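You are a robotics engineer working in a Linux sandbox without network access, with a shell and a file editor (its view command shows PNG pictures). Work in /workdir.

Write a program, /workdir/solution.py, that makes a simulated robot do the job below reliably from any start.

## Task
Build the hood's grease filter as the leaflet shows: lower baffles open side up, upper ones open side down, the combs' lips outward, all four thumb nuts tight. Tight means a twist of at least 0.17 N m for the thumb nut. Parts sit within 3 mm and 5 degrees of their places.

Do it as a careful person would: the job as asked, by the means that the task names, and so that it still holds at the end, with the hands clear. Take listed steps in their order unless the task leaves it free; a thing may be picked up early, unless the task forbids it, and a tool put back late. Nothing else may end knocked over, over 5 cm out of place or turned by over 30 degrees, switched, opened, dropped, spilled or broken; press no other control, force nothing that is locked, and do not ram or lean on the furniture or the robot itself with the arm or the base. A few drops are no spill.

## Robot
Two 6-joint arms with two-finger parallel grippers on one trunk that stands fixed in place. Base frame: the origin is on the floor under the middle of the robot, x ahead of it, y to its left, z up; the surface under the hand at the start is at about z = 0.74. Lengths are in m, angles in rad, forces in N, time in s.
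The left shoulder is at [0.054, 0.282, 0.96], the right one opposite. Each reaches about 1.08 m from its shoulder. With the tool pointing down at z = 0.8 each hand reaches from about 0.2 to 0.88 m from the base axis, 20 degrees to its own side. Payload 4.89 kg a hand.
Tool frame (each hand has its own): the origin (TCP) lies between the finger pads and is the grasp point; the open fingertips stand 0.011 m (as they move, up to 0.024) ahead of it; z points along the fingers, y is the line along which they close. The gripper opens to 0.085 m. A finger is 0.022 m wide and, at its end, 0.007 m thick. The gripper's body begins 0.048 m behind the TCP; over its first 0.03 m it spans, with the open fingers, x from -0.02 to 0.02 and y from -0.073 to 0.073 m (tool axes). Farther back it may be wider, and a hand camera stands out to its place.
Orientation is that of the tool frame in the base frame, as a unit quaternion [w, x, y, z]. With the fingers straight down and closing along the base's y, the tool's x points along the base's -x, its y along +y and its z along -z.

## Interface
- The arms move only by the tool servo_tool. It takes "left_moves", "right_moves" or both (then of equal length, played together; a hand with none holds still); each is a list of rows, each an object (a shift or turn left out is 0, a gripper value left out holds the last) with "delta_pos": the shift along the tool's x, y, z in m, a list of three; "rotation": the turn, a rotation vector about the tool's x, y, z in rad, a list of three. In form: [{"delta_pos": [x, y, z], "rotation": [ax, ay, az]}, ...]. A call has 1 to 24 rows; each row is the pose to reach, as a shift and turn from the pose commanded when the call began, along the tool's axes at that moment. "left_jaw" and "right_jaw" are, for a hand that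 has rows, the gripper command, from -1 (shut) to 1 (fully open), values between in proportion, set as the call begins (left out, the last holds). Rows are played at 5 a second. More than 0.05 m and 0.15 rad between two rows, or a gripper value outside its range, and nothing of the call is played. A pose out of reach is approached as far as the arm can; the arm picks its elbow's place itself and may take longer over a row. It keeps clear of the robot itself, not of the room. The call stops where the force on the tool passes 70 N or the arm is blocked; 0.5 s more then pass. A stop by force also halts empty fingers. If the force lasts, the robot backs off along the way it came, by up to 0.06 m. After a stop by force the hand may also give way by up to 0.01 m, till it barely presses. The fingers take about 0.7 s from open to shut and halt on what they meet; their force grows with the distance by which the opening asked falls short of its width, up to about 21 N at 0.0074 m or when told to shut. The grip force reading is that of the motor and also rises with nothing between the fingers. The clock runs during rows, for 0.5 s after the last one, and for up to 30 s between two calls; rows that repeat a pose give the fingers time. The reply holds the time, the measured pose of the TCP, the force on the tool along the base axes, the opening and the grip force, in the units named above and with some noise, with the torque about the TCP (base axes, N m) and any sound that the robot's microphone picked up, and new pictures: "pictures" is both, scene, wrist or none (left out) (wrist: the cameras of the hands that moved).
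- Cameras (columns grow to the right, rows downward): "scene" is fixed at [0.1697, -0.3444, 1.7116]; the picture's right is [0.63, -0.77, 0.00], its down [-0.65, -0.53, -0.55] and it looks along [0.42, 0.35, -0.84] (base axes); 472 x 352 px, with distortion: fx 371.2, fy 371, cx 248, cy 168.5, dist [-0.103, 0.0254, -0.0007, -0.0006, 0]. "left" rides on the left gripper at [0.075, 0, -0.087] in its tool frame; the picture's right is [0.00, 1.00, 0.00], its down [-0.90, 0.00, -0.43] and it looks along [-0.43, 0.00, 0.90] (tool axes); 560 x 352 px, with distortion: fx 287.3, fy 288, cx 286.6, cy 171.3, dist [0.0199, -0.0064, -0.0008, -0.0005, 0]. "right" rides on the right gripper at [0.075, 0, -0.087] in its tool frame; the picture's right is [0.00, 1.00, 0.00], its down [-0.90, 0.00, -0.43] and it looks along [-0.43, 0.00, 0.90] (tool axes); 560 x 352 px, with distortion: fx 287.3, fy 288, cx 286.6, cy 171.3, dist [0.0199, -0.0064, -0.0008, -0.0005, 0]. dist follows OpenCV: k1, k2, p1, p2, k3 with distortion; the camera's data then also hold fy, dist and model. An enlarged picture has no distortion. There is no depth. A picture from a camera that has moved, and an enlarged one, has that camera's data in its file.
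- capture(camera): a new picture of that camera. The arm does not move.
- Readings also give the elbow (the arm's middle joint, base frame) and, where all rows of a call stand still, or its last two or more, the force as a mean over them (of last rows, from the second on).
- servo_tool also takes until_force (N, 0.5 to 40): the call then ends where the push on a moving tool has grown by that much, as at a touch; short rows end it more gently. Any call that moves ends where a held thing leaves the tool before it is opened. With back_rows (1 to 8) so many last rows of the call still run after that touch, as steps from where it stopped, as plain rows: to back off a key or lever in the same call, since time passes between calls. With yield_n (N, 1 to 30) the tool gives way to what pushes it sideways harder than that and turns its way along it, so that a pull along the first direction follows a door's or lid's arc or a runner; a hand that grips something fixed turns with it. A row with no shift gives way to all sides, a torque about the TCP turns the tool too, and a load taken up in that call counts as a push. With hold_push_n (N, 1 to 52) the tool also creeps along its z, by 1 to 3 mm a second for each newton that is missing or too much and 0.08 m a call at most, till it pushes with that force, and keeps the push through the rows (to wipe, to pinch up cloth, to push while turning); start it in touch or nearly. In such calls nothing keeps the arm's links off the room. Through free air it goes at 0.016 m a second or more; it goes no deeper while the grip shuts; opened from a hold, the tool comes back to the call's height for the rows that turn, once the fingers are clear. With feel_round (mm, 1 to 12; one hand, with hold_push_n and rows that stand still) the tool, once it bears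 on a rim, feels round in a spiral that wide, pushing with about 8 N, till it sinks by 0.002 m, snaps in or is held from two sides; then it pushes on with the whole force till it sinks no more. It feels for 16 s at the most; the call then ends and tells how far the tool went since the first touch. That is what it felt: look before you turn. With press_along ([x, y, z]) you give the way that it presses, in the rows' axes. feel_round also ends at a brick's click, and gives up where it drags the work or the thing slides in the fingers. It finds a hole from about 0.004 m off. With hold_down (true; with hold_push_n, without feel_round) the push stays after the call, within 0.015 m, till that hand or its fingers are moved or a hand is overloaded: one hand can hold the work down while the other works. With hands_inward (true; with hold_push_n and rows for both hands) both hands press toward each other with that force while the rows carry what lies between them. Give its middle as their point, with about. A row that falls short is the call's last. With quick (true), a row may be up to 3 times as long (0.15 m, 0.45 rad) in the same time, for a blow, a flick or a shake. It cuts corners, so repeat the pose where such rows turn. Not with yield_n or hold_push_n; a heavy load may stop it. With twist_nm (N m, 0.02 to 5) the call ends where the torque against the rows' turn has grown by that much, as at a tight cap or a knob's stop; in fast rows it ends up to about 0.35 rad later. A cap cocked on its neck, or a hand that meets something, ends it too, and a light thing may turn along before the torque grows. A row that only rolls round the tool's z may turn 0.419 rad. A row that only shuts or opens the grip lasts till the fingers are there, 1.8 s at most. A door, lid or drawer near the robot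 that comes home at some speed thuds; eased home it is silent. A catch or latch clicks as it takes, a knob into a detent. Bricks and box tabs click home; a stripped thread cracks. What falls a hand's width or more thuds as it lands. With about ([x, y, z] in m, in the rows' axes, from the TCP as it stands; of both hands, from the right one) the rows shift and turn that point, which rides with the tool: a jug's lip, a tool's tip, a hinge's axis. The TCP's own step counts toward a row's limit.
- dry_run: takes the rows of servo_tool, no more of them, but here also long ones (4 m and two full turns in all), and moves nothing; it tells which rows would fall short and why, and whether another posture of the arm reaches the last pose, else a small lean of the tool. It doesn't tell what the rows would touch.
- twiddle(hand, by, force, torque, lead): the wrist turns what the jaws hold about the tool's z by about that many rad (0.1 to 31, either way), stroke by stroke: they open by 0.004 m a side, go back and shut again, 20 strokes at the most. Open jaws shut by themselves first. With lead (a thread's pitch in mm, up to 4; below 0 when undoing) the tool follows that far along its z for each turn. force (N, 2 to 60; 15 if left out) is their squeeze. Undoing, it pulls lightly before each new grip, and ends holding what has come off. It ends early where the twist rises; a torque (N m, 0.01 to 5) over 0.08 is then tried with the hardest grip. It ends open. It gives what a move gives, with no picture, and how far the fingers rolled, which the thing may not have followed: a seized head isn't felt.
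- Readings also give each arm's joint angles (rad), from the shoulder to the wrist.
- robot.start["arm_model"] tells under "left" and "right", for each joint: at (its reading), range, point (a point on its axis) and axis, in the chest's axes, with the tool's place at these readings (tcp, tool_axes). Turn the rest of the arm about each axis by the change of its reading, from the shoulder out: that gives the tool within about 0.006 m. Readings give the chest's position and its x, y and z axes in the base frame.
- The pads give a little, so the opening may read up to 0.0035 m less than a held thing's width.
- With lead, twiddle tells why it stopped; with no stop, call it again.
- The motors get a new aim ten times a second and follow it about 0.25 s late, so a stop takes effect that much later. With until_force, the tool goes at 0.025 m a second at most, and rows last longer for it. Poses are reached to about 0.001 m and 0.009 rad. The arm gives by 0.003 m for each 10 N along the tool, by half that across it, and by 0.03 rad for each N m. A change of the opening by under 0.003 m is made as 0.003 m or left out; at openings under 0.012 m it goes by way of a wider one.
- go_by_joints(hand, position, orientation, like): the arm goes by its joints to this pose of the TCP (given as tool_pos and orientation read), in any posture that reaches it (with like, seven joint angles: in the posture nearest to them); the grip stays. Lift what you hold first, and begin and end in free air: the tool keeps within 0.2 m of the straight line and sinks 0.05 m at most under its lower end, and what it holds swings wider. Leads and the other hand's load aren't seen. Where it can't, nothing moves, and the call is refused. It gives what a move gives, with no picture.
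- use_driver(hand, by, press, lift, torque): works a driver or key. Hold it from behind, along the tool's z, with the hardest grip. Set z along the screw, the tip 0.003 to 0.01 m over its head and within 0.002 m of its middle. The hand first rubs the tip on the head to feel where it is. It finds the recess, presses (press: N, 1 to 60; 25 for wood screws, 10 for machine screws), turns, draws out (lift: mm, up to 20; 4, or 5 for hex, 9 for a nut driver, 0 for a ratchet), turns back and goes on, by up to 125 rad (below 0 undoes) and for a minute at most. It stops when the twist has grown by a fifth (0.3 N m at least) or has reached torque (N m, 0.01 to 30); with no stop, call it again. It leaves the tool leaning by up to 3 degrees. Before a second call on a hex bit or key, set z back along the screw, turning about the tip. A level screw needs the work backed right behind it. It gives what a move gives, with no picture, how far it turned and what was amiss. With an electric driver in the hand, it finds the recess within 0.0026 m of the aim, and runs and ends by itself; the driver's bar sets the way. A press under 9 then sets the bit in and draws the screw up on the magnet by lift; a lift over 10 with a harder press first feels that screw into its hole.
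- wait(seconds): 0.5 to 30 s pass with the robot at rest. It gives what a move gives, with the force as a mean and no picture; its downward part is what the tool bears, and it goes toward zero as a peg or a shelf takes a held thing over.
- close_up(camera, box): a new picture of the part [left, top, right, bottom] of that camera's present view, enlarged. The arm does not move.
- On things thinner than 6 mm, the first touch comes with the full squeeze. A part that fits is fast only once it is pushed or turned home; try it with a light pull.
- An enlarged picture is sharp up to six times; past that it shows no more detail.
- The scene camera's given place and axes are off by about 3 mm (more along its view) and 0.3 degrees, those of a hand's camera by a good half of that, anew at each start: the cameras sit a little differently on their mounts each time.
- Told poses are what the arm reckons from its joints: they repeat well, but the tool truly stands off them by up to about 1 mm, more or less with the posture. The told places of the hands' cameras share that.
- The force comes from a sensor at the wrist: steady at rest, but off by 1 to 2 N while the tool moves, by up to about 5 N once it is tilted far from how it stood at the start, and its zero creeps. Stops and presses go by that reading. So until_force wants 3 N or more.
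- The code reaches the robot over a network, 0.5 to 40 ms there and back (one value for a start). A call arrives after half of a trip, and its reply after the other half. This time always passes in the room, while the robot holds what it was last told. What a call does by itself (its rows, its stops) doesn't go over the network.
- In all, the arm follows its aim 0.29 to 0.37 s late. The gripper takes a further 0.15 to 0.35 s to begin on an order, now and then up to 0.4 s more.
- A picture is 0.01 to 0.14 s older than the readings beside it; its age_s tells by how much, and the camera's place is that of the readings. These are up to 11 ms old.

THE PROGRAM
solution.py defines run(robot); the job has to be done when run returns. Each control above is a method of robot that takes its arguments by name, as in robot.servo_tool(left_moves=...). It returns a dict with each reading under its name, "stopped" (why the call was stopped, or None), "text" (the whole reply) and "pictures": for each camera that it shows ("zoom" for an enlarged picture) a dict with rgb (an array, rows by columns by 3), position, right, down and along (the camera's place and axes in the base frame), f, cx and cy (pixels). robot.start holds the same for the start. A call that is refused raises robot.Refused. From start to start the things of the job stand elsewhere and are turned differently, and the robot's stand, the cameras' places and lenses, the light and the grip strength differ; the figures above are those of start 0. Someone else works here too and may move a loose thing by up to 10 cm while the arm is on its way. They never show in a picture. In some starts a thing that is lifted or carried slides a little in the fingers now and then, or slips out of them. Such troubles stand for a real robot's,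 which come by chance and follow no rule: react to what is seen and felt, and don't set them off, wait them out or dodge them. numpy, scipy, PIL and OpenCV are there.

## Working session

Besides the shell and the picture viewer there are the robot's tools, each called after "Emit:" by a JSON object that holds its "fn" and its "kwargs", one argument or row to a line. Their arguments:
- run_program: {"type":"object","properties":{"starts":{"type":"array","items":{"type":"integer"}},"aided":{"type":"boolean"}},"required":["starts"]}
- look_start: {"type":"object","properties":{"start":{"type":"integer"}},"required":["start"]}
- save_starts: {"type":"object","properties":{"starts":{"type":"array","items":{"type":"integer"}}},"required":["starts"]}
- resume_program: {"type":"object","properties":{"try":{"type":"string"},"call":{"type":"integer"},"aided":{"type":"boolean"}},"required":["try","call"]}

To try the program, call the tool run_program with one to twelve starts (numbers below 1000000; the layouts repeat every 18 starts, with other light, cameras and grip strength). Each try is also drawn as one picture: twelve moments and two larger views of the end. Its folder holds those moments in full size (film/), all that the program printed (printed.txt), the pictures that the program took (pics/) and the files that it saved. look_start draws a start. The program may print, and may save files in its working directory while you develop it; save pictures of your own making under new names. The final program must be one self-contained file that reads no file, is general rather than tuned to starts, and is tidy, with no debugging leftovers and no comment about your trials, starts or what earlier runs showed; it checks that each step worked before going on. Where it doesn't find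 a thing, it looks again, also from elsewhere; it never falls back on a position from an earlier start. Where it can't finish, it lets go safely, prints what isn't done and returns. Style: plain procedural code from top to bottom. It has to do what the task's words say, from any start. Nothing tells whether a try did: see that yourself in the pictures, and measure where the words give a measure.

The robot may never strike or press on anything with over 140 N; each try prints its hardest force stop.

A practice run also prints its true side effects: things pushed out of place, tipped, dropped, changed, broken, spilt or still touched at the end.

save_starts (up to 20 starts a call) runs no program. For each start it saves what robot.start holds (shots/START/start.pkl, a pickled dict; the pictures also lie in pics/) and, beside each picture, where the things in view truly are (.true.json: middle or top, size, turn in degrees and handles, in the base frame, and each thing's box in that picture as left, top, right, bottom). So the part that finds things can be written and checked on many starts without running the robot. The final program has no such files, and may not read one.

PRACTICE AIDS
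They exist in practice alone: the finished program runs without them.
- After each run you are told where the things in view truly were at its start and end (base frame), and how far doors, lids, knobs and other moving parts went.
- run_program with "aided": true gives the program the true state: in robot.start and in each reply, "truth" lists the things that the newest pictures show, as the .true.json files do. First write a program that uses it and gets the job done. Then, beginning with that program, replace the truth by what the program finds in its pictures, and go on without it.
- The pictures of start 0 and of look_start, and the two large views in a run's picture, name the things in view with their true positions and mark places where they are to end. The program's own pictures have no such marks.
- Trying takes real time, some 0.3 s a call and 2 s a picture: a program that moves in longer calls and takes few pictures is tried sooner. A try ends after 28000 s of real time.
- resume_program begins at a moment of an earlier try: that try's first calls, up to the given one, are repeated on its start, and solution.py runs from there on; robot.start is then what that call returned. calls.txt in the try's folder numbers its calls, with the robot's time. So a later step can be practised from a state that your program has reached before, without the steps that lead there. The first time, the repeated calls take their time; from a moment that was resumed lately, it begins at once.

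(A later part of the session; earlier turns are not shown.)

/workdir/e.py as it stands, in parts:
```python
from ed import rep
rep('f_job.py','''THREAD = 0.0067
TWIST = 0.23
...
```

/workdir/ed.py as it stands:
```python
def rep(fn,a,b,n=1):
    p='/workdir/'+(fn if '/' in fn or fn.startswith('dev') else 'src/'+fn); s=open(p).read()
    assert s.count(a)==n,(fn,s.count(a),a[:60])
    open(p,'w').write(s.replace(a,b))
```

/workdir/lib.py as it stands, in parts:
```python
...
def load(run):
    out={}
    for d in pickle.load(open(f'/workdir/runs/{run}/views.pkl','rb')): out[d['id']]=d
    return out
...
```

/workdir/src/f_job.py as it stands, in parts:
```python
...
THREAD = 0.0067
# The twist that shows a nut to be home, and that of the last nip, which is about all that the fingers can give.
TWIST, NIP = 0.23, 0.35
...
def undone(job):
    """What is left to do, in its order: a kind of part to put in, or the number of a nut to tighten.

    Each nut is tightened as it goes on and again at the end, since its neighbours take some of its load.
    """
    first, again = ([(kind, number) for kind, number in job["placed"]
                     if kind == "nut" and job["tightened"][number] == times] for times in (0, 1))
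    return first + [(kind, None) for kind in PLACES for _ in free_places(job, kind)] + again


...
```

```bash
cd /workdir && python3 - <<'EOF'
from ed import rep
rep('f_job.py','Each nut is tightened as it goes on and again at the end, since its neighbours take some of its load.','Each nut is tightened as it goes on, and all four once more at the end.')
rep('f_job.py','# The twist that shows a nut to be home, and that of the last nip, which is about all that the fingers can give.','# The twist that shows a nut to be home, and that of the nip which then takes it well past what is asked.')
EOF
./mk.sh && awk 'length>120' solution.py | wc -l; python3 -m pyflakes solution.py 2>&1 | head; grep -n "print(\|open(\|truth\|pickle" solution.py; cat src/a_shapes.py src/e_find.py
```

```text
1462 solution.py
0
python3.13: No module named pyflakes
1431:            print("Trouble:", trouble)
1442:        print("Trouble:", trouble)
1450:            print("Trouble:", trouble)
1454:        print(f"Not done. Not in place: {', '.join(left) or 'none'}. Nuts not known to be tight: {slack}.")
1456:        print("The filter is built and its four nuts are tight.")
"""Build the grease filter: lower baffles, combs, upper baffles, rails, handles, thumb nuts.

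Parts are spotted by colour in the hand cameras and then located by fitting their edges.
Poses are 4x4 matrices. A part's x runs along its length and its z up from its underside.
Shapes are written in mm; everything else is in m, rad and N.
"""
import re

import cv2
import numpy as np
from numpy.linalg import inv, norm
from scipy.spatial import ConvexHull, cKDTree
from scipy.spatial.transform import Rotation

TABLE = 0.74
HANDS = ("left", "right")


class Trouble(Exception):
    """A step did not work; the text says what was seen or felt."""


# ---------------------------------------------------------------- poses

def rigid(rotation, position):
    pose = np.eye(4)
    pose[:3, :3], pose[:3, 3] = rotation, position
    return pose


def shift(x=0.0, y=0.0, z=0.0, roll=0.0, pitch=0.0, yaw=0.0):
    return rigid(Rotation.from_euler("xyz", [roll, pitch, yaw]).as_matrix(), [x, y, z])


def apply(pose, points):
    return np.asarray(points) @ pose[:3, :3].T + pose[:3, 3]


def as_vector(pose):
    return np.r_[pose[:3, 3], Rotation.from_matrix(pose[:3, :3]).as_rotvec()]


def as_pose(vector):
    return rigid(Rotation.from_rotvec(vector[3:]).as_matrix(), vector[:3])


def heading(pose):
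    return np.arctan2(pose[1, 0], pose[0, 0])


def angles(pose):
    return Rotation.from_matrix(pose[:3, :3]).as_euler("xyz")


def level(pose):
    return shift(*pose[:3, 3], yaw=heading(pose))


def raised(pose, by):
    return shift(z=by) @ pose


def upright(pose):
    return pose[2, 2] > 0.95


# The tool pointing down, with its camera on the -x side. Poses of a hand are given without it.
DOWN = shift(pitch=np.pi)
HALF_TURN = shift(yaw=np.pi)


def tip_depth(opening):
    """How far the fingertips stand ahead of the TCP; the fingers swing on parallel links."""
    return np.sqrt(0.0575 ** 2 - (opening / 2 - 0.0055) ** 2) - 0.033


# ---------------------------------------------------------------- shapes

def prism(outline, low, high, axis):
    return np.array([np.insert(np.array(outline, float), axis, end, axis=1) for end in (low, high)]) / 1000


def box(x0, x1, y0, y1, z0, z1):
    return prism([(x0, y0), (x1, y0), (x1, y1), (x0, y1)], z0, z1, 2)


def tooth(x, y0, y1, foot, top):
    return prism([(x - 7, foot), (x + 7, foot), (x + 7, top - 4.5), (x + 4.3, top), (x - 4.3, top),
                  (x - 7, top - 4.5)], y0, y1, 1)


def mirrored(solids, axis):
    return solids + [solid * np.where(np.arange(3) == axis, -1, 1) for solid in solids]


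def column(x, y, radius, low, high):
    turn = np.arange(6) * np.pi / 3
    return prism(np.c_[x + radius * np.cos(turn), y + radius * np.sin(turn)], low, high, 2)


def faces_of(solids):
    """Each convex solid as eight planes; a point is inside where it lies behind all of them."""
    faces = np.tile([0.0, 0.0, 0.0, -1.0], (len(solids), 8, 1))
    for planes, solid in zip(faces, solids):
        found = np.unique(ConvexHull(solid.reshape(-1, 3)).equations.round(6), axis=0)
        planes[:len(found)] = found
    return faces


def heights_over(faces, points):
    return points @ faces[..., :3].transpose(0, 2, 1) + faces[:, None, :, 3]


def shape_of(solids, rings=(), posts=()):
    """Points along the edges of the solids, round level rings, and up the outlines of round posts."""
    points, ways = [np.zeros((0, 3))], [np.zeros((0, 3))]
    for low, high in solids:
        for i in range(len(low)):
            for a, b in ((low[i], low[i - 1]), (high[i], high[i - 1]), (low[i], high[i])):
                length = norm(b - a)
                count = int(length / (0.0019 if length < 0.04 else 0.005))
                points.append(a + np.outer((np.arange(count) + 0.5) / max(count, 1), b - a))
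                ways.append(np.tile((b - a) / length, (count, 1)))
    points, ways = np.vstack(points), np.vstack(ways)
    faces = faces_of(list(solids) + [column(*post) for post in posts])
    across = np.cross(ways, [0.31, 0.53, 0.79])
    across /= norm(across, axis=1)[:, None]
    buried = np.zeros(len(points), int)
    for turn in np.arange(16) * np.pi / 8:
        near = points + 0.0002 * (np.cos(turn) * across + np.sin(turn) * np.cross(ways, across))
        buried += (heights_over(faces, near) < 0).all(2).any(0)
    true_edge = (buried != 8) & (buried != 16)
    rows = [np.c_[points, ways, np.zeros(len(points))][true_edge]]
    for x, y, radius, z in rings:
        turn = np.linspace(0, 2 * np.pi, 24 if radius < 6 else 45, endpoint=False)
        rows.append([((x + radius * np.cos(t)) / 1000, (y + radius * np.sin(t)) / 1000, z / 1000,
                      -np.sin(t), np.cos(t), 0, 0) for t in turn])
    for x, y, radius, low, high in posts:
        rows.append([(x / 1000, y / 1000, z / 1000, 0, 0, 1, side * radius / 1000)
                     for z in np.arange(low + 1, high, 2) for side in (-1, 1)])
    rows = np.vstack(rows)
    return {"points": rows[:, :3], "ways": rows[:, 3:6], "bulge": rows[:, 6], "faces": faces}


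STUDS = [(122, 78), (-122, -78), (122, -78), (-122, 78)]
FRAME_SIDE = ([box(-136, 136, 66.3, 89, 0, 2.5),
               prism([(89, 0), (92.5, 0), (92.5, 17.8), (90.7, 17.8), (89, 12.5)], -136, 136, 0)]
              + [tooth(x, 72, 89, 2.5, 11) for x in range(-115, 116, 46)]
              + mirrored([box(116, 133, 68, 89, 2.5, 18.5)], 0))
FRAME_END = [box(110, 133, -66.3, 66.3, 0, 2.5), box(133, 136, -89, 89, 0, 17)]
BAFFLE_WALLS = mirrored([box(-88, 88, 13.5, 15, 0, 16)], 1)
SHAPES = {
    "frame": shape_of(mirrored(FRAME_SIDE, 1) + mirrored(FRAME_END, 0),
                      [(x, y, 2.05, 61) for x, y in STUDS], [(x, y, 3, 18.5, 59) for x, y in STUDS]),
    "lower baffle": shape_of([box(-88, 88, -13.5, 13.5, 0, 1.5)] + BAFFLE_WALLS),
    "upper baffle": shape_of([box(-88, 88, -13.5, 13.5, 14.5, 16)] + BAFFLE_WALLS),
    "comb": shape_of([box(-133, 133, -11, 11, 0, 4),
                      prism([(11, 0), (14.6, 0), (14.6, 14.8), (12.8, 14.8), (11, 9)], -133, 133, 0)]
                     + [tooth(x, -11, 11, 4, 12.2) for x in range(-92, 93, 46)]
                     + mirrored([box(107.3, 115, -11, 11, 4, 20), box(129.2, 133, -11, 11, 4, 20)], 0),
                     [(x, 0, 4, 4) for x in (-122, 122)]),
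    "rail": shape_of([box(-134, 134, -11, 11, 0, 8)], [(x, 0, 4, 8) for x in (-122, 122)]),
    "handle": shape_of([box(-89, 89, -11, 11, 0, 3.8),
                        prism([(-7, 26), (7, 26), (7, 36.2), (5.2, 38), (-5.2, 38), (-7, 36.2)], -39.5, 39.5, 0)],
                       [(x, 0, 4, 3.8) for x in (-78, 78)], [(x, 0, 4, 3.8, 26) for x in (-28, 28)]),
    "nut": shape_of([], [(0, 0, 3.1, 16), (0, 0, 11.85, 16), (0, 0, 11.85, 5), (0, 0, 7, 0), (0, 0, 3.1, 0)],
                    [(0, 0, 12.05, 5, 16), (0, 0, 7, 0, 5)]),
}
# The two kinds of baffle are the same part; this turns the one into the other.
FLIP = shift(z=0.016, roll=np.pi)


def joined(things):
    """One shape for several things, each given as its kind and pose."""
    return {"points": np.vstack([apply(pose, SHAPES[kind]["points"]) for kind, pose in things]),
            "ways": np.vstack([SHAPES[kind]["ways"] @ pose[:3, :3].T for kind, pose in things]),
            "bulge": np.concatenate([SHAPES[kind]["bulge"] for kind, _ in things]),
            "faces": np.vstack([SHAPES[kind]["faces"] @ inv(pose) for kind, pose in things])}


def gripper_faces(opening):
    """A hull of the gripper in the tool's frame: fingertips, fingers, their links and the body."""
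    w, tip = opening * 500, tip_depth(opening) * 1000
    finger = [box(-11.5, 11.5, w, w + 7.5, tip - 30, tip + 0.5), box(-11.5, 11.5, w, w + 12, tip - 30, tip - 5),
              box(-14, 14, w, w + 19, tip - 45, tip - 17), box(-21, 21, w, w + 35, -50, tip - 36)]
    return faces_of(mirrored(finger, 1) + [box(-22, 22, -75, 75, -80, -47)])


WRIST_FACES = faces_of([box(20, 105, -30, 30, -125, -68), box(-45, 45, -45, 45, -250, -78)])


# ---------------------------------------------------------------- finding the things

# The leaflet's steps in their order, with each part's place in the frame.
PLACES = {
    "lower baffle": [shift(x, 0, 0.0025, yaw=np.pi / 2) for x in (-0.092, -0.046, 0, 0.046, 0.092)],
    "comb": [turn @ shift(0, 0.078, 0.0185) for turn in (np.eye(4), HALF_TURN)],
    "upper baffle": [shift(x, 0, 0.0225, yaw=np.pi / 2) for x in (-0.069, -0.023, 0.023, 0.069)],
    "rail": [shift(0, y, 0.0385) for y in (-0.078, 0.078)],
    "handle": [shift(x, 0, 0.0465, yaw=np.pi / 2) for x in (-0.122, 0.122)],
    "nut": [shift(x / 1000, y / 1000, 0.0503) for x, y in STUDS],
}
BENCH_MIDDLE, BENCH_RADIUS = np.array([0.62, 0.13]), 0.75
GOOD_FIT = 0.45


def assembly(job, frame=np.eye(4)):
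    """The frame at this pose and the parts that are in it."""
    return [("frame", frame)] + [(kind, frame @ PLACES[kind][number]) for kind, number in job["placed"]]


def known(job):
    return assembly(job, job["frame"]) + job["loose"]


def known_points(job):
    return joined(known(job))["points"]


def free_places(job, kind):
    return [number for number in range(len(PLACES[kind])) if (kind, number) not in job["placed"]]


def missing(job, kind):
    return len(free_places(job, kind)) - sum(other == kind for other, _ in job["loose"])


def nearer_hand(job, pose):
    return min(HANDS, key=lambda hand: stretch(job, hand, pose))


def crosswise(pose):
    """The hand's heading at which the thing lies across its camera's picture."""
    return np.arctan(np.tan(heading(pose) + np.pi / 2))


def wander(job):
    """A small shift of the viewpoints, a new one for each search."""
    job["searches"] += 1
    return 0.03 * np.array([np.cos(2.4 * job["searches"]), np.sin(2.4 * job["searches"])])


def survey(job):
    """Each hand's pictures of its half of the bench."""
    rows, (ahead, aside) = (0.46, 0.62, 0.78), wander(job)
    return {hand: [view_from(job, hand, (x + ahead, y + aside, TABLE), 0.42, lean=0.2)
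                   for y, xs in ((outer, rows), (inner, rows[::-1])) for x in xs]
            for hand, outer, inner in (("right", -0.4, -0.1), ("left", 0.56, 0.2))}


def look_round(job, pose):
    """Three pictures of the surroundings of a place."""
    middle = pose[:2, 3] + wander(job) / 2
    return [view_from(job, nearer_hand(job, pose), (*(middle + offset), TABLE), 0.34, lean=0.2)
            for offset in ((-0.06, 0), (0.07, -0.08), (0.07, 0.08))]


def close_view(job, hand, kind, pose, lean):
    yaw = 0 if kind == "nut" else crosswise(pose)
    return view_from(job, hand, middle_of(kind, pose)[:3, 3], 0.19, yaw, lean)


def best_views(views, kind, pose, count):
    """The views that show most of the thing, most nearly from above."""
    points = apply(pose, SHAPES[kind]["points"][::7])
    return sorted(views, key=lambda view: -in_sight(view, points).mean()
                  / norm(view["camera"][:3, 3] - pose[:3, 3]))[:count]


def fit_frame(job, views, guess, spread=SLID):
    """Fit the filter as a whole, then the frame alone, since its parts have some play."""
    things = assembly(job)
    pose, support = locate(views, joined(things), level(raised(guess, TABLE - guess[2, 3])), spread)
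    parts = [(kind, pose @ place) for kind, place in things[1:]]
    return level(refine(views, SHAPES["frame"], pose, pose, [0.0005] * 5 + [0.003], parts)[0]), support


def see_frame(job, views):
    """Bring the frame's pose up to date; a faint fit will do where it bears out the pose known so far."""
    pose, support = fit_frame(job, views, job["frame"])
    if support < GOOD_FIT - 0.1 * (norm((pose - job["frame"])[:2, 3]) < 0.0025):
        raise Trouble("the frame does not show where it was")
    job["frame"] = pose


def find_frame(job, views):
    """Search the views for the frame; returns whether it was found. Its ends are alike and keep their names."""
    guesses = [pose if np.cos(heading(pose) - heading(job["frame"])) > 0 else pose @ HALF_TURN
               for _, pose in spot(views, "frame", BENCH_MIDDLE, BENCH_RADIUS, 3)]
    fits = [fit_frame(job, best_views(views, "frame", guess, 2), guess, (0.005, 0.005, 0.002, 0.004, 0.004, 0.03))
            for guess in guesses + [job["frame"]]]
    pose, support = max(fits, key=lambda fit: fit[1])
    if support > GOOD_FIT:
        job["frame"] = pose
    return support > GOOD_FIT


def calibrate(job, hand, views):
    """Find how the hand's camera truly sits, from pictures of the frame taken from several sides."""
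    point = drawn_in(job, hand, job["frame"], 0.78)[:3, 3]
    close = [view_from(job, hand, point, 0.26, yaw, lean) for yaw, lean in ((-1.5, 0), (0, -0.3), (0, 0.5), (1.5, 0))]
    guess = fit_frame(job, close, job["frame"])[0]
    guess[2, 3] = TABLE
    pose, support, mount = refine(views + close, SHAPES["frame"], guess, guess,
                                  (0.004, 0.004, 0.0003, 0.0005, 0.0005, 0.015), (), [0.002] * 3 + [0.004] * 3)
    if support < GOOD_FIT:
        raise Trouble(f"the {hand} camera's pictures of the frame do not agree")
    job["frame"], job["mount"][hand] = level(pose), job["mount"][hand] @ mount
    for view in views:
        view["camera"] = view["camera"] @ mount


def take_stock(job, views, middle=BENCH_MIDDLE, radius=BENCH_RADIUS):
    """Add to the list of loose parts those that are missing from it and lie in the open in these views."""
    for kinds in (["comb"], ["handle"], ["rail"], ["lower baffle", "upper baffle"], ["nut"]):
        count, fits = sum(missing(job, kind) for kind in kinds), []
        for score, pose in spot(views, kinds[0], middle, radius, count + 4, known(job)) if count else []:
            pose[2, 3] = TABLE + (0.014 if kinds[0] in ("comb", "rail") else 0.006)
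            pose, support = fit_lying(best_views(views, kinds[0], pose, 3), kinds[0], pose)
            fits.append((score + 2 * support, pose))
        for merit, pose in sorted(fits, key=lambda fit: -fit[0]):
            ways = [(kind, pose @ turn) for kind, turn in zip(kinds, (np.eye(4), FLIP)) if missing(job, kind)]
            if merit > 1.5 and ways and all(norm(pose[:2, 3] - point) > 0.01 for point in job["mirages"]):
                job["loose"].append(max(ways, key=lambda way: way[1][2, 2]))


def bare_places(views):
    """Places on the bare bench between the arms that have room for any part, the handiest first."""
    middle = np.array([0.42, 0.03])
    images = [np.max([colour_map(view, colour) for colour in ("grey", "red", "brass")], 0) for view in views]
    image, cells = plan_view(views, images, 0, middle, 360)
    clutter = patch_mean(cv2.erode(image, np.ones((5, 5))), 0, 0, 0.07, 0.17)
    cells = cells[90:270:10, 90:270:10].reshape(-1, 3)
    cost = clutter[90:270:10, 90:270:10].ravel() + 0.1 * norm(cells[:, :2] - middle, axis=1)
    return cells[np.argsort(cost)[:60]]


def get_bearings(job):
    views = survey(job)
    if not find_frame(job, views["left"] + views["right"]):
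        raise Trouble("the frame was not found")
    for hand in HANDS:
        calibrate(job, hand, views[hand])
    take_stock(job, views["left"] + views["right"])
    job["bare"] = bare_places(views["left"] + views["right"])


def search_bench(job):
    views = sum(survey(job).values(), [])
    find_frame(job, views)
    job["loose"] = []
    take_stock(job, views)


def credit(job, views, kind, pose, support):
    """How well a fit stands up: a real part has edges of its own, has its colour and rests on something."""
    coloured = colour_share(views, kind, pose) > 0.5
    points = apply(pose, SHAPES[kind]["points"])
    low, gap = points[:, 2].min() - TABLE, cKDTree(known_points(job)).query(points)[0].min()
    rests = low > -0.004 and (low < 0.018 or gap < 0.012)
    return support + edge_share(views, SHAPES[kind], pose) - 0.3 * (not coloured) - 0.3 * (not rests)


def look_closely(job, kind, pose):
    """A fresh fit of a loose part from close by, or None if there is no such part."""
    hand = nearer_hand(job, pose)
    views = [unexplained(close_view(job, hand, kind, pose, lean), known(job)) for lean in (-0.4, 0)]
    fit = fit_lying(views, kind, pose)
    if fit[1] < 0.6 or not upright(fit[0]):
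        views.append(unexplained(close_view(job, hand, kind, pose, 0.6), known(job)))
        fit = fit_anyhow(views, kind, pose)
    return fit[0] if fit[1] > GOOD_FIT and credit(job, views, kind, *fit) > 0.9 else None


def search_near(job, kind, place, views):
    """Bring the list of loose parts near a place up to date, and look there for a fallen part of this kind."""
    loose, job["loose"] = job["loose"], []
    for other, pose in loose:
        support = 1
        if norm(pose[:2, 3] - place[:2, 3]) < 0.2:
            pose, support = locate(views, SHAPES[other], pose, LYING)
        if support > GOOD_FIT:
            job["loose"].append((other, pose))
    take_stock(job, views, place[:2, 3], 0.22)
    if missing(job, kind):
        views = [unexplained(view, known(job)) for view in views]
        fits = [fit_fallen(views, kind, pose @ shift(z=-MIDDLES[kind]))
                for _, pose in spot_edges(views, kind, place[:2, 3], 0.2)]
        merits = [(credit(job, views, kind, *fit), fit[0]) for fit in fits]
        for merit, pose in sorted(merits, key=lambda entry: -entry[0])[:2]:
            pose = look_closely(job, kind, pose) if merit > 0.55 else None
            if pose is not None:
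                job["loose"].append((kind, pose))
                return
```

```bash
cd /workdir && cp -r src src_v5 && cp solution.py final_v5.py && md5sum solution.py && cat ver.py
```

```text
8bcafa648b808f4708544fd93a609cd6  solution.py
# ver.py RUNPREFIX : overviews with lower layer complete, combs in, and finished; nut heights from the last views
from lib import *
from multiprocessing import Pool
def view(fn):
    d=json.load(open(fn)); d['rgb']=cv2.imread(fn[:-5]+'.png')[...,::-1].copy()
    axes=Rotation.from_matrix(np.c_[d['right'],d['down'],d['along']]).as_matrix()
    v=view_of(d,np.eye(4),shift(0,0,5),0.085); return v
def one(run):
    fs=sorted(glob.glob(run+'/pics/*.json'),key=lambda f:int(os.path.basename(f).split('_')[0]))
    ov=[f for f in fs if 'scene' not in f and abs(json.load(open(f))['position'][2]-1.04)<0.0045 and abs(json.load(open(f))['along'][2]+0.9)<0.01]
    low=comb=None
    for f in ov[4:12]:
        v=view(f); c=colour_map(v,'metal'); k=colour_map(v,'black')
        g=spot([v],'frame',v['camera'][:2,3]+0.3*np.tan(0.24)*v['camera'][:2,2]/norm(v['camera'][:2,2]),0.05,1)
        if not g: continue
        F=level(raised(g[0][1],TABLE-g[0][1][2,3])); F=locate([v],SHAPES['frame'],F,SLID)[0]
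        if low is None and min(colour_share([v],'lower baffle',F@p) for p in PLACES['lower baffle'])>0.7: low=f
    i=ov.index(low) if low else 4
    ims=[]
    for f in (ov[i],ov[i+2],ov[-1]):
        im=cv2.imread(f[:-5]+'.png')[...,::-1][:235,110:460].copy(); im=cv2.resize(im,None,fx=0.8,fy=0.8,interpolation=cv2.INTER_AREA) if 0 else im
        cv2.putText(im,run.split('start')[1]+'/'+os.path.basename(f).split('_')[0],(3,14),0,0.5,(255,0,0),2); ims.append(im)
    return ims
if __name__=='__main__':
    runs=sorted(glob.glob('/workdir/runs/'+sys.argv[1]+'_*'))
    R=Pool(4).map(one,runs)
    for k,n in enumerate('abc'): sheet([r[k] for r in R],4,f'/workdir/pics/ver_{n}.png')
```

Emit:
{"fn": "run_program", "kwargs": {
  "starts": [204,205,206,207,208,209,210,211,212,213,214,215]
}}

```text
start 204: the program ran to its end; ended at 2002 s after 629 calls; force stops 0; side effects: none; picture: runs/044_start204/film.png
truly, at the start (base frame, m): grease filter frame middle [0.531, 0.143, 0.771], turned -89.0 degrees; baffle middle [0.473, 0.657, 0.748], turned -72.0 degrees; baffle middle [0.565, 0.506, 0.756], turned -90.0 degrees; baffle middle [0.565, 0.446, 0.756], turned -90.0 degrees; baffle middle [0.565, 0.386, 0.756], turned -90.0 degrees; baffle middle [0.565, 0.326, 0.756], turned -90.0 degrees; baffle middle [0.565, -0.117, 0.756], turned 90.0 degrees; baffle middle [0.565, -0.179, 0.756], turned 90.0 degrees; baffle middle [0.565, -0.241, 0.756], turned 90.0 degrees; baffle middle [0.565, -0.303, 0.756], turned 90.0 degrees; spacer comb middle [0.698, 0.446, 0.766], turned 90.0 degrees; clamp rail middle [0.707, 0.131, 0.76], turned -90.0 degrees; filter handle middle [0.508, -0.372, 0.767], turned 176.0 degrees; spacer comb middle [0.76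, 0.446, 0.766], turned -90.0 degrees; clamp rail middle [0.763, 0.131, 0.76], turned -90.0 degrees; filter handle middle [0.565, -0.416, 0.767], turned 0.0 degrees
truly, at the end (base frame, m): grease filter frame middle [0.531, 0.142, 0.771], turned -89.0 degrees; baffle middle [0.528, 0.235, 0.751], turned -89.0 degrees; baffle middle [0.529, 0.188, 0.751], turned -89.0 degrees; baffle middle [0.53, 0.142, 0.751], turned -89.0 degrees; baffle middle [0.531, 0.096, 0.751], turned -89.0 degrees; baffle middle [0.532, 0.05, 0.751], turned -89.0 degrees; baffle middle [0.529, 0.212, 0.771], turned 91.0 degrees; baffle middle [0.53, 0.167, 0.771], turned 91.0 degrees; baffle middle [0.531, 0.121, 0.771], turned 91.0 degrees; baffle middle [0.532, 0.074, 0.771], turned 91.0 degrees; spacer comb middle [0.451, 0.141, 0.769], turned 91.0 degrees; clamp rail middle [0.454, 0.14, 0.784], turned 91.0 degrees; filter handle middle [0.528, 0.265, 0.807], turned -179.0 degrees; spacer comb middle [0.611, 0.145, 0.769], turned -89.0 degrees; clamp rail middle [0.609, 0.144, 0.784], turned 91.0 degrees; filter handle middle [0.533, 0.021, 0.807], turned 1.0 degrees
The filter is built and its four nuts are tight.

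start 205: the program ran to its end; ended at 1931 s after 597 calls; force stops 0; side effects: none; picture: runs/044_start205/film.png
truly, at the start (base frame, m): grease filter frame middle [0.492, 0.053, 0.771], turned -3.0 degrees; baffle middle [0.539, 0.529, 0.756], turned 99.0 degrees; baffle middle [0.565, 0.456, 0.756], turned -90.0 degrees; baffle middle [0.565, 0.396, 0.756], turned -90.0 degrees; baffle middle [0.565, 0.336, 0.756], turned -90.0 degrees; baffle middle [0.565, 0.276, 0.756], turned -90.0 degrees; baffle middle [0.544, -0.164, 0.756], turned 90.0 degrees; baffle middle [0.544, -0.226, 0.756], turned 90.0 degrees; baffle middle [0.544, -0.288, 0.756], turned 90.0 degrees; baffle middle [0.544, -0.35, 0.756], turned 90.0 degrees; spacer comb middle [0.698, 0.396, 0.766], turned 90.0 degrees; clamp rail middle [0.707, 0.081, 0.76], turned -90.0 degrees; filter handle middle [0.544, -0.409, 0.767], turned 0.0 degrees; spacer comb middle [0.76, 0.396, 0.766], turned -90.0 degrees; clamp rail middle [0.763, 0.081, 0.76], turned -90.0 degrees; filter handle middle [0.544, -0.463, 0.767], turned 0.0 degrees
truly, at the end (base frame, m): grease filter frame middle [0.491, 0.054, 0.771], turned -3.0 degrees; baffle middle [0.583, 0.048, 0.751], turned -3.0 degrees; baffle middle [0.49, 0.053, 0.751], turned -3.0 degrees; baffle middle [0.444, 0.055, 0.751], turned -3.0 degrees; baffle middle [0.398, 0.058, 0.751], turned -3.0 degrees; baffle middle [0.421, 0.057, 0.771], turned 177.0 degrees; baffle middle [0.466, 0.054, 0.771], turned 177.0 degrees; baffle middle [0.512, 0.053, 0.771], turned 177.0 degrees; baffle middle [0.559, 0.05, 0.771], turned 177.0 degrees; spacer comb middle [0.494, 0.132, 0.769], turned -3.0 degrees; clamp rail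 middle [0.487, -0.024, 0.784], turned 177.0 degrees; filter handle middle [0.369, 0.06, 0.806], turned 87.0 degrees; spacer comb middle [0.486, -0.026, 0.769], turned 177.0 degrees; clamp rail middle [0.495, 0.131, 0.783], turned 177.0 degrees; filter handle middle [0.612, 0.048, 0.806], turned 87.0 degrees; thumb nut middle [0.617, 0.126, 0.799], turned 78.0 degrees
The filter is built and its four nuts are tight.

start 206: the program ran to its end; ended at 1078 s after 612 calls; force stops 0; side effects: none; picture: runs/044_start206/film.png
truly, at the start (base frame, m): grease filter frame middle [0.536, 0.142, 0.771], turned -88.0 degrees; baffle middle [0.507, 0.522, 0.756], turned 102.0 degrees; baffle middle [0.567, 0.655, 0.748], turned 65.0 degrees; baffle middle [0.565, 0.446, 0.756], turned -90.0 degrees; baffle middle [0.565, 0.386, 0.756], turned -90.0 degrees; baffle middle [0.565, 0.326, 0.756], turned -90.0 degrees; baffle middle [0.565, -0.117, 0.756], turned 90.0 degrees; baffle middle [0.565, -0.179, 0.756], turned 90.0 degrees; baffle middle [0.565, -0.241, 0.756], turned 90.0 degrees; baffle middle [0.565, -0.303, 0.756], turned 90.0 degrees; spacer comb middle [0.698, 0.446, 0.766], turned 90.0 degrees; clamp rail middle [0.707, 0.131, 0.76], turned -90.0 degrees; filter handle middle [0.565, -0.362, 0.767], turned 0.0 degrees; spacer comb middle [0.76, 0.446, 0.766], turned -90.0 degrees; clamp rail middle [0.763, 0.131, 0.76], turned -90.0 degrees; filter handle middle [0.48, -0.433, 0.767], turned 10.0 degrees
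truly, at the end (base frame, m): grease filter frame middle [0.536, 0.142, 0.771], turned -88.0 degrees; baffle middle [0.536, 0.141, 0.751], turned 92.0 degrees; baffle middle [0.534, 0.189, 0.751], turned 91.0 degrees; baffle middle [0.537, 0.095, 0.751], turned -88.0 degrees; baffle middle [0.533, 0.235, 0.751], turned -88.0 degrees; baffle middle [0.539, 0.049, 0.751], turned -88.0 degrees; baffle middle [0.534, 0.213, 0.771], turned 92.0 degrees; baffle middle [0.535, 0.167, 0.771], turned 92.0 degrees; baffle middle [0.537, 0.121, 0.771], turned 92.0 degrees; baffle middle [0.539, 0.074, 0.771], turned 92.0 degrees; spacer comb middle [0.456, 0.141, 0.769], turned 92.0 degrees; clamp rail middle [0.681, 0.146, 0.744], turned -91.0 degrees; filter handle middle [0.565, -0.362, 0.767], turned 0.0 degrees; spacer comb middle [0.616, 0.146, 0.769], turned -88.0 degrees; clamp rail middle [0.459, 0.14, 0.784], turned -88.0 degrees; filter handle middle [0.48, -0.433, 0.767], turned 10.0 degrees
Trouble: the lower baffle slipped out of the left hand
Trouble: the fingers shut to 0.0000 m, which is no lower baffle
Trouble: the rail slipped out of the left hand
Trouble: the fingers met something above the rail
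Trouble: the fingers met something above the rail
Trouble: the fingers met something above the rail
Trouble: the fingers met something above the rail
Trouble: the fingers met something above the rail
Trouble: the fingers met something above the rail
Trouble: the fingers met something above the rail
Trouble: the fingers met something above the rail
Trouble: the fingers met something above the rail
Not done. Not in place: 1 x rail, 2 x handle, 4 x nut. Nuts not known to be tight: 4.

start 207: the program ran to its end; ended at 2140 s after 653 calls; force stops 0; side effects: none; picture: runs/044_start207/film.png
truly, at the start (base frame, m): grease filter frame middle [0.584, 0.143, 0.771], turned -90.0 degrees; baffle middle [0.655, 0.662, 0.748], turned -58.0 degrees; baffle middle [0.665, 0.506, 0.756], turned -90.0 degrees; baffle middle [0.665, 0.446, 0.756], turned -90.0 degrees; baffle middle [0.665, 0.386, 0.756], turned -90.0 degrees; baffle middle [0.665, 0.326, 0.756], turned -90.0 degrees; baffle middle [0.656, -0.112, 0.756], turned 90.0 degrees; baffle middle [0.656, -0.174, 0.756], turned 90.0 degrees; baffle middle [0.656, -0.236, 0.756], turned 90.0 degrees; baffle middle [0.656, -0.298, 0.756], turned 90.0 degrees; spacer comb middle [0.798, 0.446, 0.766], turned 90.0 degrees; clamp rail middle [0.807, 0.131, 0.76], turned -90.0 degrees; filter handle middle [0.656, -0.357, 0.767], turned 0.0 degrees; spacer comb middle [0.86, 0.446, 0.766], turned -90.0 degrees; clamp rail middle [0.863, 0.131, 0.76], turned -90.0 degrees; filter handle middle [0.608, -0.42, 0.767], turned -1.0 degrees
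truly, at the end (base frame, m): grease filter frame middle [0.583, 0.145, 0.771], turned -90.0 degrees; baffle middle [0.582, 0.238, 0.751], turned -90.0 degrees; baffle middle [0.582, 0.191, 0.751], turned -90.0 degrees; baffle middle [0.582, 0.144, 0.751], turned -90.0 degrees; baffle middle [0.582, 0.098, 0.751], turned -90.0 degrees; baffle middle [0.582, 0.052, 0.751], turned -90.0 degrees; baffle middle [0.583, 0.215, 0.771], turned 90.0 degrees; baffle middle [0.583, 0.169, 0.771], turned 90.0 degrees; baffle middle [0.583, 0.124, 0.771], turned 90.0 degrees; baffle middle [0.583, 0.077, 0.771], turned -90.0 degrees; spacer comb middle [0.503, 0.146, 0.769], turned 90.0 degrees; clamp rail middle [0.505, 0.146, 0.784], turned 90.0 degrees; filter handle middle [0.583, 0.268, 0.806], turned 0.0 degrees; spacer comb middle [0.662, 0.146, 0.769], turned -90.0 degrees; clamp rail middle [0.661, 0.145, 0.783], turned -90.0 degrees; filter handle middle [0.582, 0.023, 0.806], turned 0.0 degrees
Trouble: the handle slipped out of the right hand
The filter is built and its four nuts are tight.

start 208: the program ran to its end; ended at 1928 s after 631 calls; force stops 0; side effects: none; picture: runs/044_start208/film.png
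truly, at the start (base frame, m): grease filter frame middle [0.588, 0.179, 0.771], turned -92.0 degrees; baffle middle [0.591, 0.696, 0.748], turned 115.0 degrees; baffle middle [0.607, 0.591, 0.756], turned -81.0 degrees; baffle middle [0.615, 0.496, 0.756], turned -90.0 degrees; baffle middle [0.615, 0.436, 0.756], turned -90.0 degrees; baffle middle [0.615, 0.376, 0.756], turned -90.0 degrees; baffle middle [0.62, -0.068, 0.756], turned 86.0 degrees; baffle middle [0.615, -0.13, 0.756], turned 86.0 degrees; baffle middle [0.611, -0.192, 0.756], turned 86.0 degrees; baffle middle [0.606, -0.254, 0.756], turned 86.0 degrees; spacer comb middle [0.753, 0.518, 0.766], turned -83.0 degrees; clamp rail middle [0.757, 0.181, 0.76], turned -90.0 degrees; filter handle middle [0.602, -0.313, 0.767], turned -4.0 degrees; spacer comb middle [0.81, 0.496, 0.766], turned -90.0 degrees; clamp rail middle [0.813, 0.181, 0.76], turned -90.0 degrees; filter handle middle [0.598, -0.367, 0.767], turned -4.0 degrees
truly, at the end (base frame, m): grease filter frame middle [0.587, 0.179, 0.771], turned -92.0 degrees; baffle middle [0.589, 0.271, 0.751], turned 88.0 degrees; baffle middle [0.588, 0.224, 0.751], turned -92.0 degrees; baffle middle [0.586, 0.178, 0.751], turned -92.0 degrees; baffle middle [0.586, 0.132, 0.751], turned -92.0 degrees; baffle middle [0.584, 0.086, 0.751], turned -92.0 degrees; baffle middle [0.589, 0.249, 0.771], turned 88.0 degrees; baffle middle [0.587, 0.203, 0.771], turned 88.0 degrees; baffle middle [0.586, 0.157, 0.771], turned 88.0 degrees; baffle middle [0.585, 0.11, 0.771], turned 88.0 degrees; spacer comb middle [0.507, 0.182, 0.769], turned 88.0 degrees; clamp rail middle [0.509, 0.182, 0.784], turned -91.0 degrees; filter handle middle [0.583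, 0.057, 0.807], turned -2.0 degrees; spacer comb middle [0.667, 0.177, 0.769], turned -92.0 degrees; clamp rail middle [0.664, 0.176, 0.784], turned 88.0 degrees; filter handle middle [0.59, 0.3, 0.807], turned 178.0 degrees
Trouble: the lower baffle slipped out of the left hand
The filter is built and its four nuts are tight.

start 209: the program ran to its end; ended at 1931 s after 673 calls; force stops 0; side effects: none; picture: runs/044_start209/film.png
truly, at the start (base frame, m): grease filter frame middle [0.689, 0.154, 0.771], turned -87.0 degrees; baffle middle [0.626, 0.576, 0.756], turned 103.0 degrees; baffle middle [0.702, 0.518, 0.756], turned -89.0 degrees; baffle middle [0.703, 0.458, 0.756], turned -89.0 degrees; baffle middle [0.704, 0.398, 0.756], turned -89.0 degrees; baffle middle [0.705, 0.338, 0.756], turned -89.0 degrees; baffle middle [0.7, -0.119, 0.756], turned 88.0 degrees; baffle middle [0.698, -0.181, 0.756], turned 88.0 degrees; baffle middle [0.695, -0.243, 0.756], turned 88.0 degrees; baffle middle [0.692, -0.305, 0.756], turned 88.0 degrees; spacer comb middle [0.847, 0.494, 0.766], turned 96.0 degrees; clamp rail middle [0.857, 0.131, 0.76], turned -90.0 degrees; filter handle middle [0.647, -0.36, 0.767], turned -7.0 degrees; spacer comb middle [0.898, 0.461, 0.766], turned -89.0 degrees; clamp rail middle [0.913, 0.131, 0.76], turned -90.0 degrees; filter handle middle [0.649, -0.43, 0.767], turned 178.0 degrees
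truly, at the end (base frame, m): grease filter frame middle [0.688, 0.157, 0.771], turned -87.0 degrees; baffle middle [0.684, 0.248, 0.751], turned 92.0 degrees; baffle middle [0.686, 0.202, 0.751], turned -87.0 degrees; baffle middle [0.688, 0.156, 0.751], turned -87.0 degrees; baffle middle [0.69, 0.11, 0.751], turned -87.0 degrees; baffle middle [0.692, 0.064, 0.751], turned -87.0 degrees; baffle middle [0.685, 0.227, 0.771], turned 93.0 degrees; baffle middle [0.687, 0.181, 0.771], turned 93.0 degrees; baffle middle [0.689, 0.135, 0.771], turned 93.0 degrees; baffle middle [0.691, 0.088, 0.771], turned 93.0 degrees; spacer comb middle [0.768, 0.161, 0.769], turned -87.0 degrees; clamp rail middle [0.611, 0.153, 0.784], turned -88.0 degrees; filter handle middle [0.695, 0.035, 0.806], turned 3.0 degrees; spacer comb middle [0.608, 0.154, 0.769], turned 92.0 degrees; clamp rail middle [0.766, 0.161, 0.783], turned -87.0 degrees; filter handle middle [0.682, 0.279, 0.806], turned 2.0 degrees
Trouble: the fingers met something above the lower baffle
Trouble: the upper baffle slipped out of the right hand
The filter is built and its four nuts are tight.

start 210: the program ran to its end; ended at 1926 s after 597 calls; force stops 0; side effects: none; picture: runs/044_start210/film.png
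truly, at the start (base frame, m): grease filter frame middle [0.607, 0.132, 0.771], turned -90.0 degrees; baffle middle [0.51, 0.644, 0.748], turned 115.0 degrees; baffle middle [0.615, 0.506, 0.756], turned -90.0 degrees; baffle middle [0.615, 0.446, 0.756], turned -90.0 degrees; baffle middle [0.615, 0.386, 0.756], turned -90.0 degrees; baffle middle [0.631, 0.321, 0.756], turned 75.0 degrees; baffle middle [0.614, -0.122, 0.756], turned 91.0 degrees; baffle middle [0.615, -0.184, 0.756], turned 91.0 degrees; baffle middle [0.617, -0.246, 0.756], turned 91.0 degrees; baffle middle [0.618, -0.308, 0.756], turned 91.0 degrees; spacer comb middle [0.748, 0.446, 0.766], turned 90.0 degrees; clamp rail middle [0.757, 0.131, 0.76], turned -90.0 degrees; filter handle middle [0.619, -0.367, 0.767], turned 1.0 degrees; spacer comb middle [0.81, 0.446, 0.766], turned -90.0 degrees; clamp rail middle [0.813, 0.131, 0.76], turned -90.0 degrees; filter handle middle [0.62, -0.421, 0.767], turned 1.0 degrees
truly, at the end (base frame, m): grease filter frame middle [0.607, 0.131, 0.771], turned -90.0 degrees; baffle middle [0.607, 0.223, 0.751], turned 90.0 degrees; baffle middle [0.607, 0.176, 0.751], turned -90.0 degrees; baffle middle [0.607, 0.13, 0.751], turned -90.0 degrees; baffle middle [0.606, 0.084, 0.751], turned -90.0 degrees; baffle middle [0.607, 0.038, 0.751], turned 90.0 degrees; baffle middle [0.608, 0.201, 0.771], turned 90.0 degrees; baffle middle [0.608, 0.155, 0.771], turned 90.0 degrees; baffle middle [0.606, 0.109, 0.771], turned 90.0 degrees; baffle middle [0.607, 0.062, 0.771], turned 90.0 degrees; spacer comb middle [0.527, 0.132, 0.769], turned 90.0 degrees; clamp rail middle [0.529, 0.13, 0.784], turned -90.0 degrees; filter handle middle [0.608,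 0.254, 0.806], turned 0.0 degrees; spacer comb middle [0.687, 0.131, 0.769], turned -90.0 degrees; clamp rail middle [0.684, 0.131, 0.783], turned 90.0 degrees; filter handle middle [0.606, 0.009, 0.806], turned 0.0 degrees
The filter is built and its four nuts are tight.

start 211: the program ran to its end; ended at 1962 s after 658 calls; force stops 0; side effects: none; picture: runs/044_start211/film.png
truly, at the start (base frame, m): grease filter frame middle [0.63, 0.135, 0.771], turned -87.0 degrees; baffle middle [0.67, 0.66, 0.748], turned -61.0 degrees; baffle middle [0.56, 0.501, 0.756], turned -84.0 degrees; baffle middle [0.665, 0.446, 0.756], turned -90.0 degrees; baffle middle [0.665, 0.386, 0.756], turned -90.0 degrees; baffle middle [0.665, 0.326, 0.756], turned -90.0 degrees; baffle middle [0.659, -0.115, 0.756], turned 91.0 degrees; baffle middle [0.66, -0.177, 0.756], turned 91.0 degrees; baffle middle [0.661, -0.239, 0.756], turned 91.0 degrees; baffle middle [0.662, -0.301, 0.756], turned 91.0 degrees; spacer comb middle [0.807, 0.435, 0.766], turned 93.0 degrees; clamp rail middle [0.807, 0.131, 0.76], turned -90.0 degrees; filter handle middle [0.663, -0.36, 0.767], turned 1.0 degrees; spacer comb middle [0.86, 0.446, 0.766], turned -90.0 degrees; clamp rail middle [0.863, 0.131, 0.76], turned -90.0 degrees; filter handle middle [0.627, -0.411, 0.767], turned 173.0 degrees
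truly, at the end (base frame, m): grease filter frame middle [0.629, 0.138, 0.771], turned -87.0 degrees; baffle middle [0.623, 0.229, 0.751], turned -86.0 degrees; baffle middle [0.625, 0.183, 0.751], turned -87.0 degrees; baffle middle [0.628, 0.137, 0.751], turned -87.0 degrees; baffle middle [0.631, 0.091, 0.751], turned -87.0 degrees; baffle middle [0.634, 0.045, 0.751], turned -87.0 degrees; baffle middle [0.628, 0.162, 0.771], turned 93.0 degrees; baffle middle [0.624, 0.208, 0.771], turned 93.0 degrees; baffle middle [0.63, 0.116, 0.771], turned 93.0 degrees; baffle middle [0.632, 0.069, 0.771], turned 93.0 degrees; spacer comb middle [0.549, 0.134, 0.769], turned 93.0 degrees; clamp rail middle [0.55, 0.132, 0.784], turned -86.0 degrees; filter handle middle [0.62, 0.26, 0.807], turned 3.0 degrees; spacer comb middle [0.708, 0.143, 0.769], turned -87.0 degrees; clamp rail middle [0.706, 0.142, 0.784], turned -87.0 degrees; filter handle middle [0.636, 0.016, 0.807], turned -177.0 degrees
Trouble: the fingers met something above the lower baffle
Trouble: the lower baffle slipped out of the left hand
Trouble: the comb slipped out of the left hand
The filter is built and its four nuts are tight.

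start 212: the program ran to its end; ended at 2198 s after 735 calls; force stops 0; side effects: none; picture: runs/044_start212/film.png
truly, at the start (base frame, m): grease filter frame middle [0.71, 0.18, 0.771], turned -90.0 degrees; baffle middle [0.715, 0.701, 0.752], turned -130.0 degrees; baffle middle [0.715, 0.556, 0.756], turned -90.0 degrees; baffle middle [0.715, 0.496, 0.756], turned -90.0 degrees; baffle middle [0.715, 0.436, 0.756], turned -90.0 degrees; baffle middle [0.715, 0.376, 0.756], turned -90.0 degrees; baffle middle [0.715, -0.067, 0.756], turned 90.0 degrees; baffle middle [0.715, -0.129, 0.756], turned 90.0 degrees; baffle middle [0.715, -0.191, 0.756], turned 90.0 degrees; baffle middle [0.715, -0.253, 0.756], turned 90.0 degrees; spacer comb middle [0.848, 0.496, 0.766], turned 90.0 degrees; clamp rail middle [0.857, 0.181, 0.76], turned -90.0 degrees; filter handle middle [0.715, -0.312, 0.767], turned 0.0 degrees; spacer comb middle [0.91, 0.496, 0.766], turned -90.0 degrees; clamp rail middle [0.913, 0.181, 0.76], turned -90.0 degrees; filter handle middle [0.725, -0.409, 0.759], turned -180.0 degrees
truly, at the end (base frame, m): grease filter frame middle [0.704, 0.175, 0.771], turned -91.0 degrees; baffle middle [0.705, 0.267, 0.751], turned -91.0 degrees; baffle middle [0.704, 0.22, 0.751], turned -91.0 degrees; baffle middle [0.704, 0.174, 0.751], turned -91.0 degrees; baffle middle [0.704, 0.128, 0.751], turned -91.0 degrees; baffle middle [0.702, 0.082, 0.751], turned -91.0 degrees; baffle middle [0.704, 0.197, 0.771], turned 89.0 degrees; baffle middle [0.703, 0.152, 0.771], turned 89.0 degrees; baffle middle [0.702, 0.105, 0.771], turned 89.0 degrees; baffle middle [0.705, 0.243, 0.771], turned -91.0 degrees; spacer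 comb middle [0.783, 0.173, 0.769], turned -91.0 degrees; clamp rail middle [0.626, 0.176, 0.784], turned 89.0 degrees; filter handle middle [0.702, 0.053, 0.806], turned 0.0 degrees; spacer comb middle [0.624, 0.175, 0.769], turned 89.0 degrees; clamp rail middle [0.783, 0.175, 0.783], turned 89.0 degrees; filter handle middle [0.706, 0.296, 0.806], turned -1.0 degrees
Trouble: the comb slipped out of the left hand
The filter is built and its four nuts are tight.

start 213: the program ran to its end; ended at 1952 s after 629 calls; force stops 0; side effects: none; picture: runs/044_start213/film.png
truly, at the start (base frame, m): grease filter frame middle [0.557, 0.142, 0.771], turned 164.0 degrees; baffle middle [0.572, 0.636, 0.753], turned 28.0 degrees; baffle middle [0.546, 0.521, 0.756], turned -89.0 degrees; baffle middle [0.615, 0.446, 0.756], turned -90.0 degrees; baffle middle [0.615, 0.386, 0.756], turned -90.0 degrees; baffle middle [0.615, 0.326, 0.756], turned -90.0 degrees; baffle middle [0.614, -0.122, 0.756], turned 87.0 degrees; baffle middle [0.611, -0.184, 0.756], turned 87.0 degrees; baffle middle [0.608, -0.245, 0.756], turned 87.0 degrees; baffle middle [0.605, -0.307, 0.756], turned 87.0 degrees; spacer comb middle [0.748, 0.446, 0.766], turned 90.0 degrees; clamp rail middle [0.757, 0.131, 0.76], turned -90.0 degrees; filter handle middle [0.603, -0.366, 0.767], turned -3.0 degrees; spacer comb middle [0.81, 0.446, 0.766], turned -90.0 degrees; clamp rail middle [0.813, 0.131, 0.76], turned -90.0 degrees; filter handle middle [0.6, -0.42, 0.767], turned -3.0 degrees
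truly, at the end (base frame, m): grease filter frame middle [0.555, 0.143, 0.771], turned 164.0 degrees; baffle middle [0.511, 0.155, 0.751], turned 164.0 degrees; baffle middle [0.556, 0.142, 0.751], turned -16.0 degrees; baffle middle [0.6, 0.129, 0.751], turned -16.0 degrees; baffle middle [0.644, 0.117, 0.751], turned -16.0 degrees; baffle middle [0.466, 0.167, 0.751], turned -16.0 degrees; baffle middle [0.487, 0.161, 0.771], turned 164.0 degrees; baffle middle [0.532, 0.149, 0.771], turned 164.0 degrees; baffle middle [0.576, 0.136, 0.771], turned 164.0 degrees; baffle middle [0.621, 0.123, 0.771], turned 164.0 degrees; spacer comb middle [0.532, 0.066, 0.769], turned 164.0 degrees; clamp rail middle [0.534, 0.067, 0.784], turned 164.0 degrees; filter handle middle [0.437, 0.176, 0.806], turned 75.0 degrees; spacer comb middle [0.576, 0.219, 0.769], turned -16.0 degrees; clamp rail middle [0.576, 0.218, 0.783], turned 165.0 degrees; filter handle middle [0.672, 0.111, 0.806], turned 74.0 degrees
The filter is built and its four nuts are tight.

start 214: the program ran to its end; ended at 2027 s after 684 calls; force stops 0; side effects: none; picture: runs/044_start214/film.png
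truly, at the start (base frame, m): grease filter frame middle [0.601, 0.135, 0.771], turned -86.0 degrees; baffle middle [0.515, 0.599, 0.753], turned 106.0 degrees; baffle middle [0.615, 0.506, 0.756], turned -90.0 degrees; baffle middle [0.615, 0.446, 0.756], turned -90.0 degrees; baffle middle [0.615, 0.386, 0.756], turned -90.0 degrees; baffle middle [0.615, 0.326, 0.756], turned -90.0 degrees; baffle middle [0.606, -0.117, 0.756], turned 92.0 degrees; baffle middle [0.607, -0.178, 0.756], turned 92.0 degrees; baffle middle [0.609, -0.24, 0.756], turned 92.0 degrees; baffle middle [0.611, -0.302, 0.756], turned 92.0 degrees; spacer comb middle [0.744, 0.508, 0.766], turned -87.0 degrees; clamp rail middle [0.757, 0.131, 0.76], turned -90.0 degrees; filter handle middle [0.612, -0.361, 0.767], turned 2.0 degrees; spacer comb middle [0.81, 0.446, 0.766], turned -90.0 degrees; clamp rail middle [0.813, 0.131, 0.76], turned -90.0 degrees; filter handle middle [0.631, -0.456, 0.759], turned -177.0 degrees
truly, at the end (base frame, m): grease filter frame middle [0.6, 0.134, 0.771], turned -86.0 degrees; baffle middle [0.592, 0.226, 0.751], turned 94.0 degrees; baffle middle [0.596, 0.179, 0.751], turned -86.0 degrees; baffle middle [0.599, 0.133, 0.751], turned -86.0 degrees; baffle middle [0.602, 0.087, 0.751], turned -86.0 degrees; baffle middle [0.606, 0.042, 0.751], turned -86.0 degrees; baffle middle [0.594, 0.204, 0.771], turned 94.0 degrees; baffle middle [0.598, 0.158, 0.771], turned 94.0 degrees; baffle middle [0.601, 0.111, 0.771], turned 94.0 degrees; baffle middle [0.605, 0.065, 0.771], turned 94.0 degrees; spacer comb middle [0.679, 0.14, 0.769], turned -86.0 degrees; clamp rail middle [0.521, 0.128, 0.784], turned 94.0 degrees; filter handle middle [0.591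, 0.255, 0.807], turned 4.0 degrees; spacer comb middle [0.52, 0.129, 0.769], turned 94.0 degrees; clamp rail middle [0.678, 0.14, 0.784], turned -86.0 degrees; filter handle middle [0.609, 0.012, 0.807], turned -176.0 degrees
Trouble: the upper baffle slipped out of the right hand
Trouble: the handle slipped out of the right hand
The filter is built and its four nuts are tight.

start 215: the program ran to its end; ended at 2023 s after 662 calls; force stops 0; side effects: none; picture: runs/044_start215/film.png
truly, at the start (base frame, m): grease filter frame middle [0.548, 0.262, 0.771], turned 5.0 degrees; baffle middle [0.615, 0.735, 0.752], turned -117.0 degrees; baffle middle [0.515, 0.614, 0.756], turned -96.0 degrees; baffle middle [0.615, 0.546, 0.756], turned -90.0 degrees; baffle middle [0.614, 0.475, 0.756], turned 92.0 degrees; baffle middle [0.615, 0.426, 0.756], turned -90.0 degrees; baffle middle [0.594, -0.02, 0.756], turned 94.0 degrees; baffle middle [0.598, -0.082, 0.756], turned 94.0 degrees; baffle middle [0.603, -0.143, 0.756], turned 94.0 degrees; baffle middle [0.607, -0.205, 0.756], turned 94.0 degrees; spacer comb middle [0.748, 0.546, 0.766], turned 90.0 degrees; clamp rail middle [0.757, 0.231, 0.76], turned -90.0 degrees; filter handle middle [0.611, -0.264, 0.767], turned 4.0 degrees; spacer comb middle [0.81, 0.546, 0.766], turned -90.0 degrees; clamp rail middle [0.813, 0.231, 0.76], turned -90.0 degrees; filter handle middle [0.615, -0.318, 0.767], turned 4.0 degrees
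truly, at the end (base frame, m): grease filter frame middle [0.548, 0.262, 0.771], turned 5.0 degrees; baffle middle [0.593, 0.266, 0.751], turned -175.0 degrees; baffle middle [0.639, 0.269, 0.751], turned -176.0 degrees; baffle middle [0.547, 0.262, 0.751], turned -176.0 degrees; baffle middle [0.501, 0.259, 0.751], turned 4.0 degrees; baffle middle [0.455, 0.255, 0.751], turned -176.0 degrees; baffle middle [0.477, 0.256, 0.771], turned 4.0 degrees; baffle middle [0.523, 0.26, 0.771], turned 5.0 degrees; baffle middle [0.569, 0.264, 0.771], turned 5.0 degrees; baffle middle [0.615, 0.267, 0.771], turned 4.0 degrees; spacer comb middle [0.541, 0.341, 0.769], turned 5.0 degrees; clamp rail middle [0.541, 0.339, 0.784], turned 4.0 degrees; filter handle middle [0.427, 0.252, 0.807], turned -86.0 degrees; spacer comb middle [0.553, 0.183, 0.769], turned -175.0 degrees; clamp rail middle [0.555, 0.184, 0.784], turned 5.0 degrees; filter handle middle [0.669, 0.272, 0.807], turned 94.0 degrees
Trouble: the comb slipped out of the left hand
The filter is built and its four nuts are tight.
```

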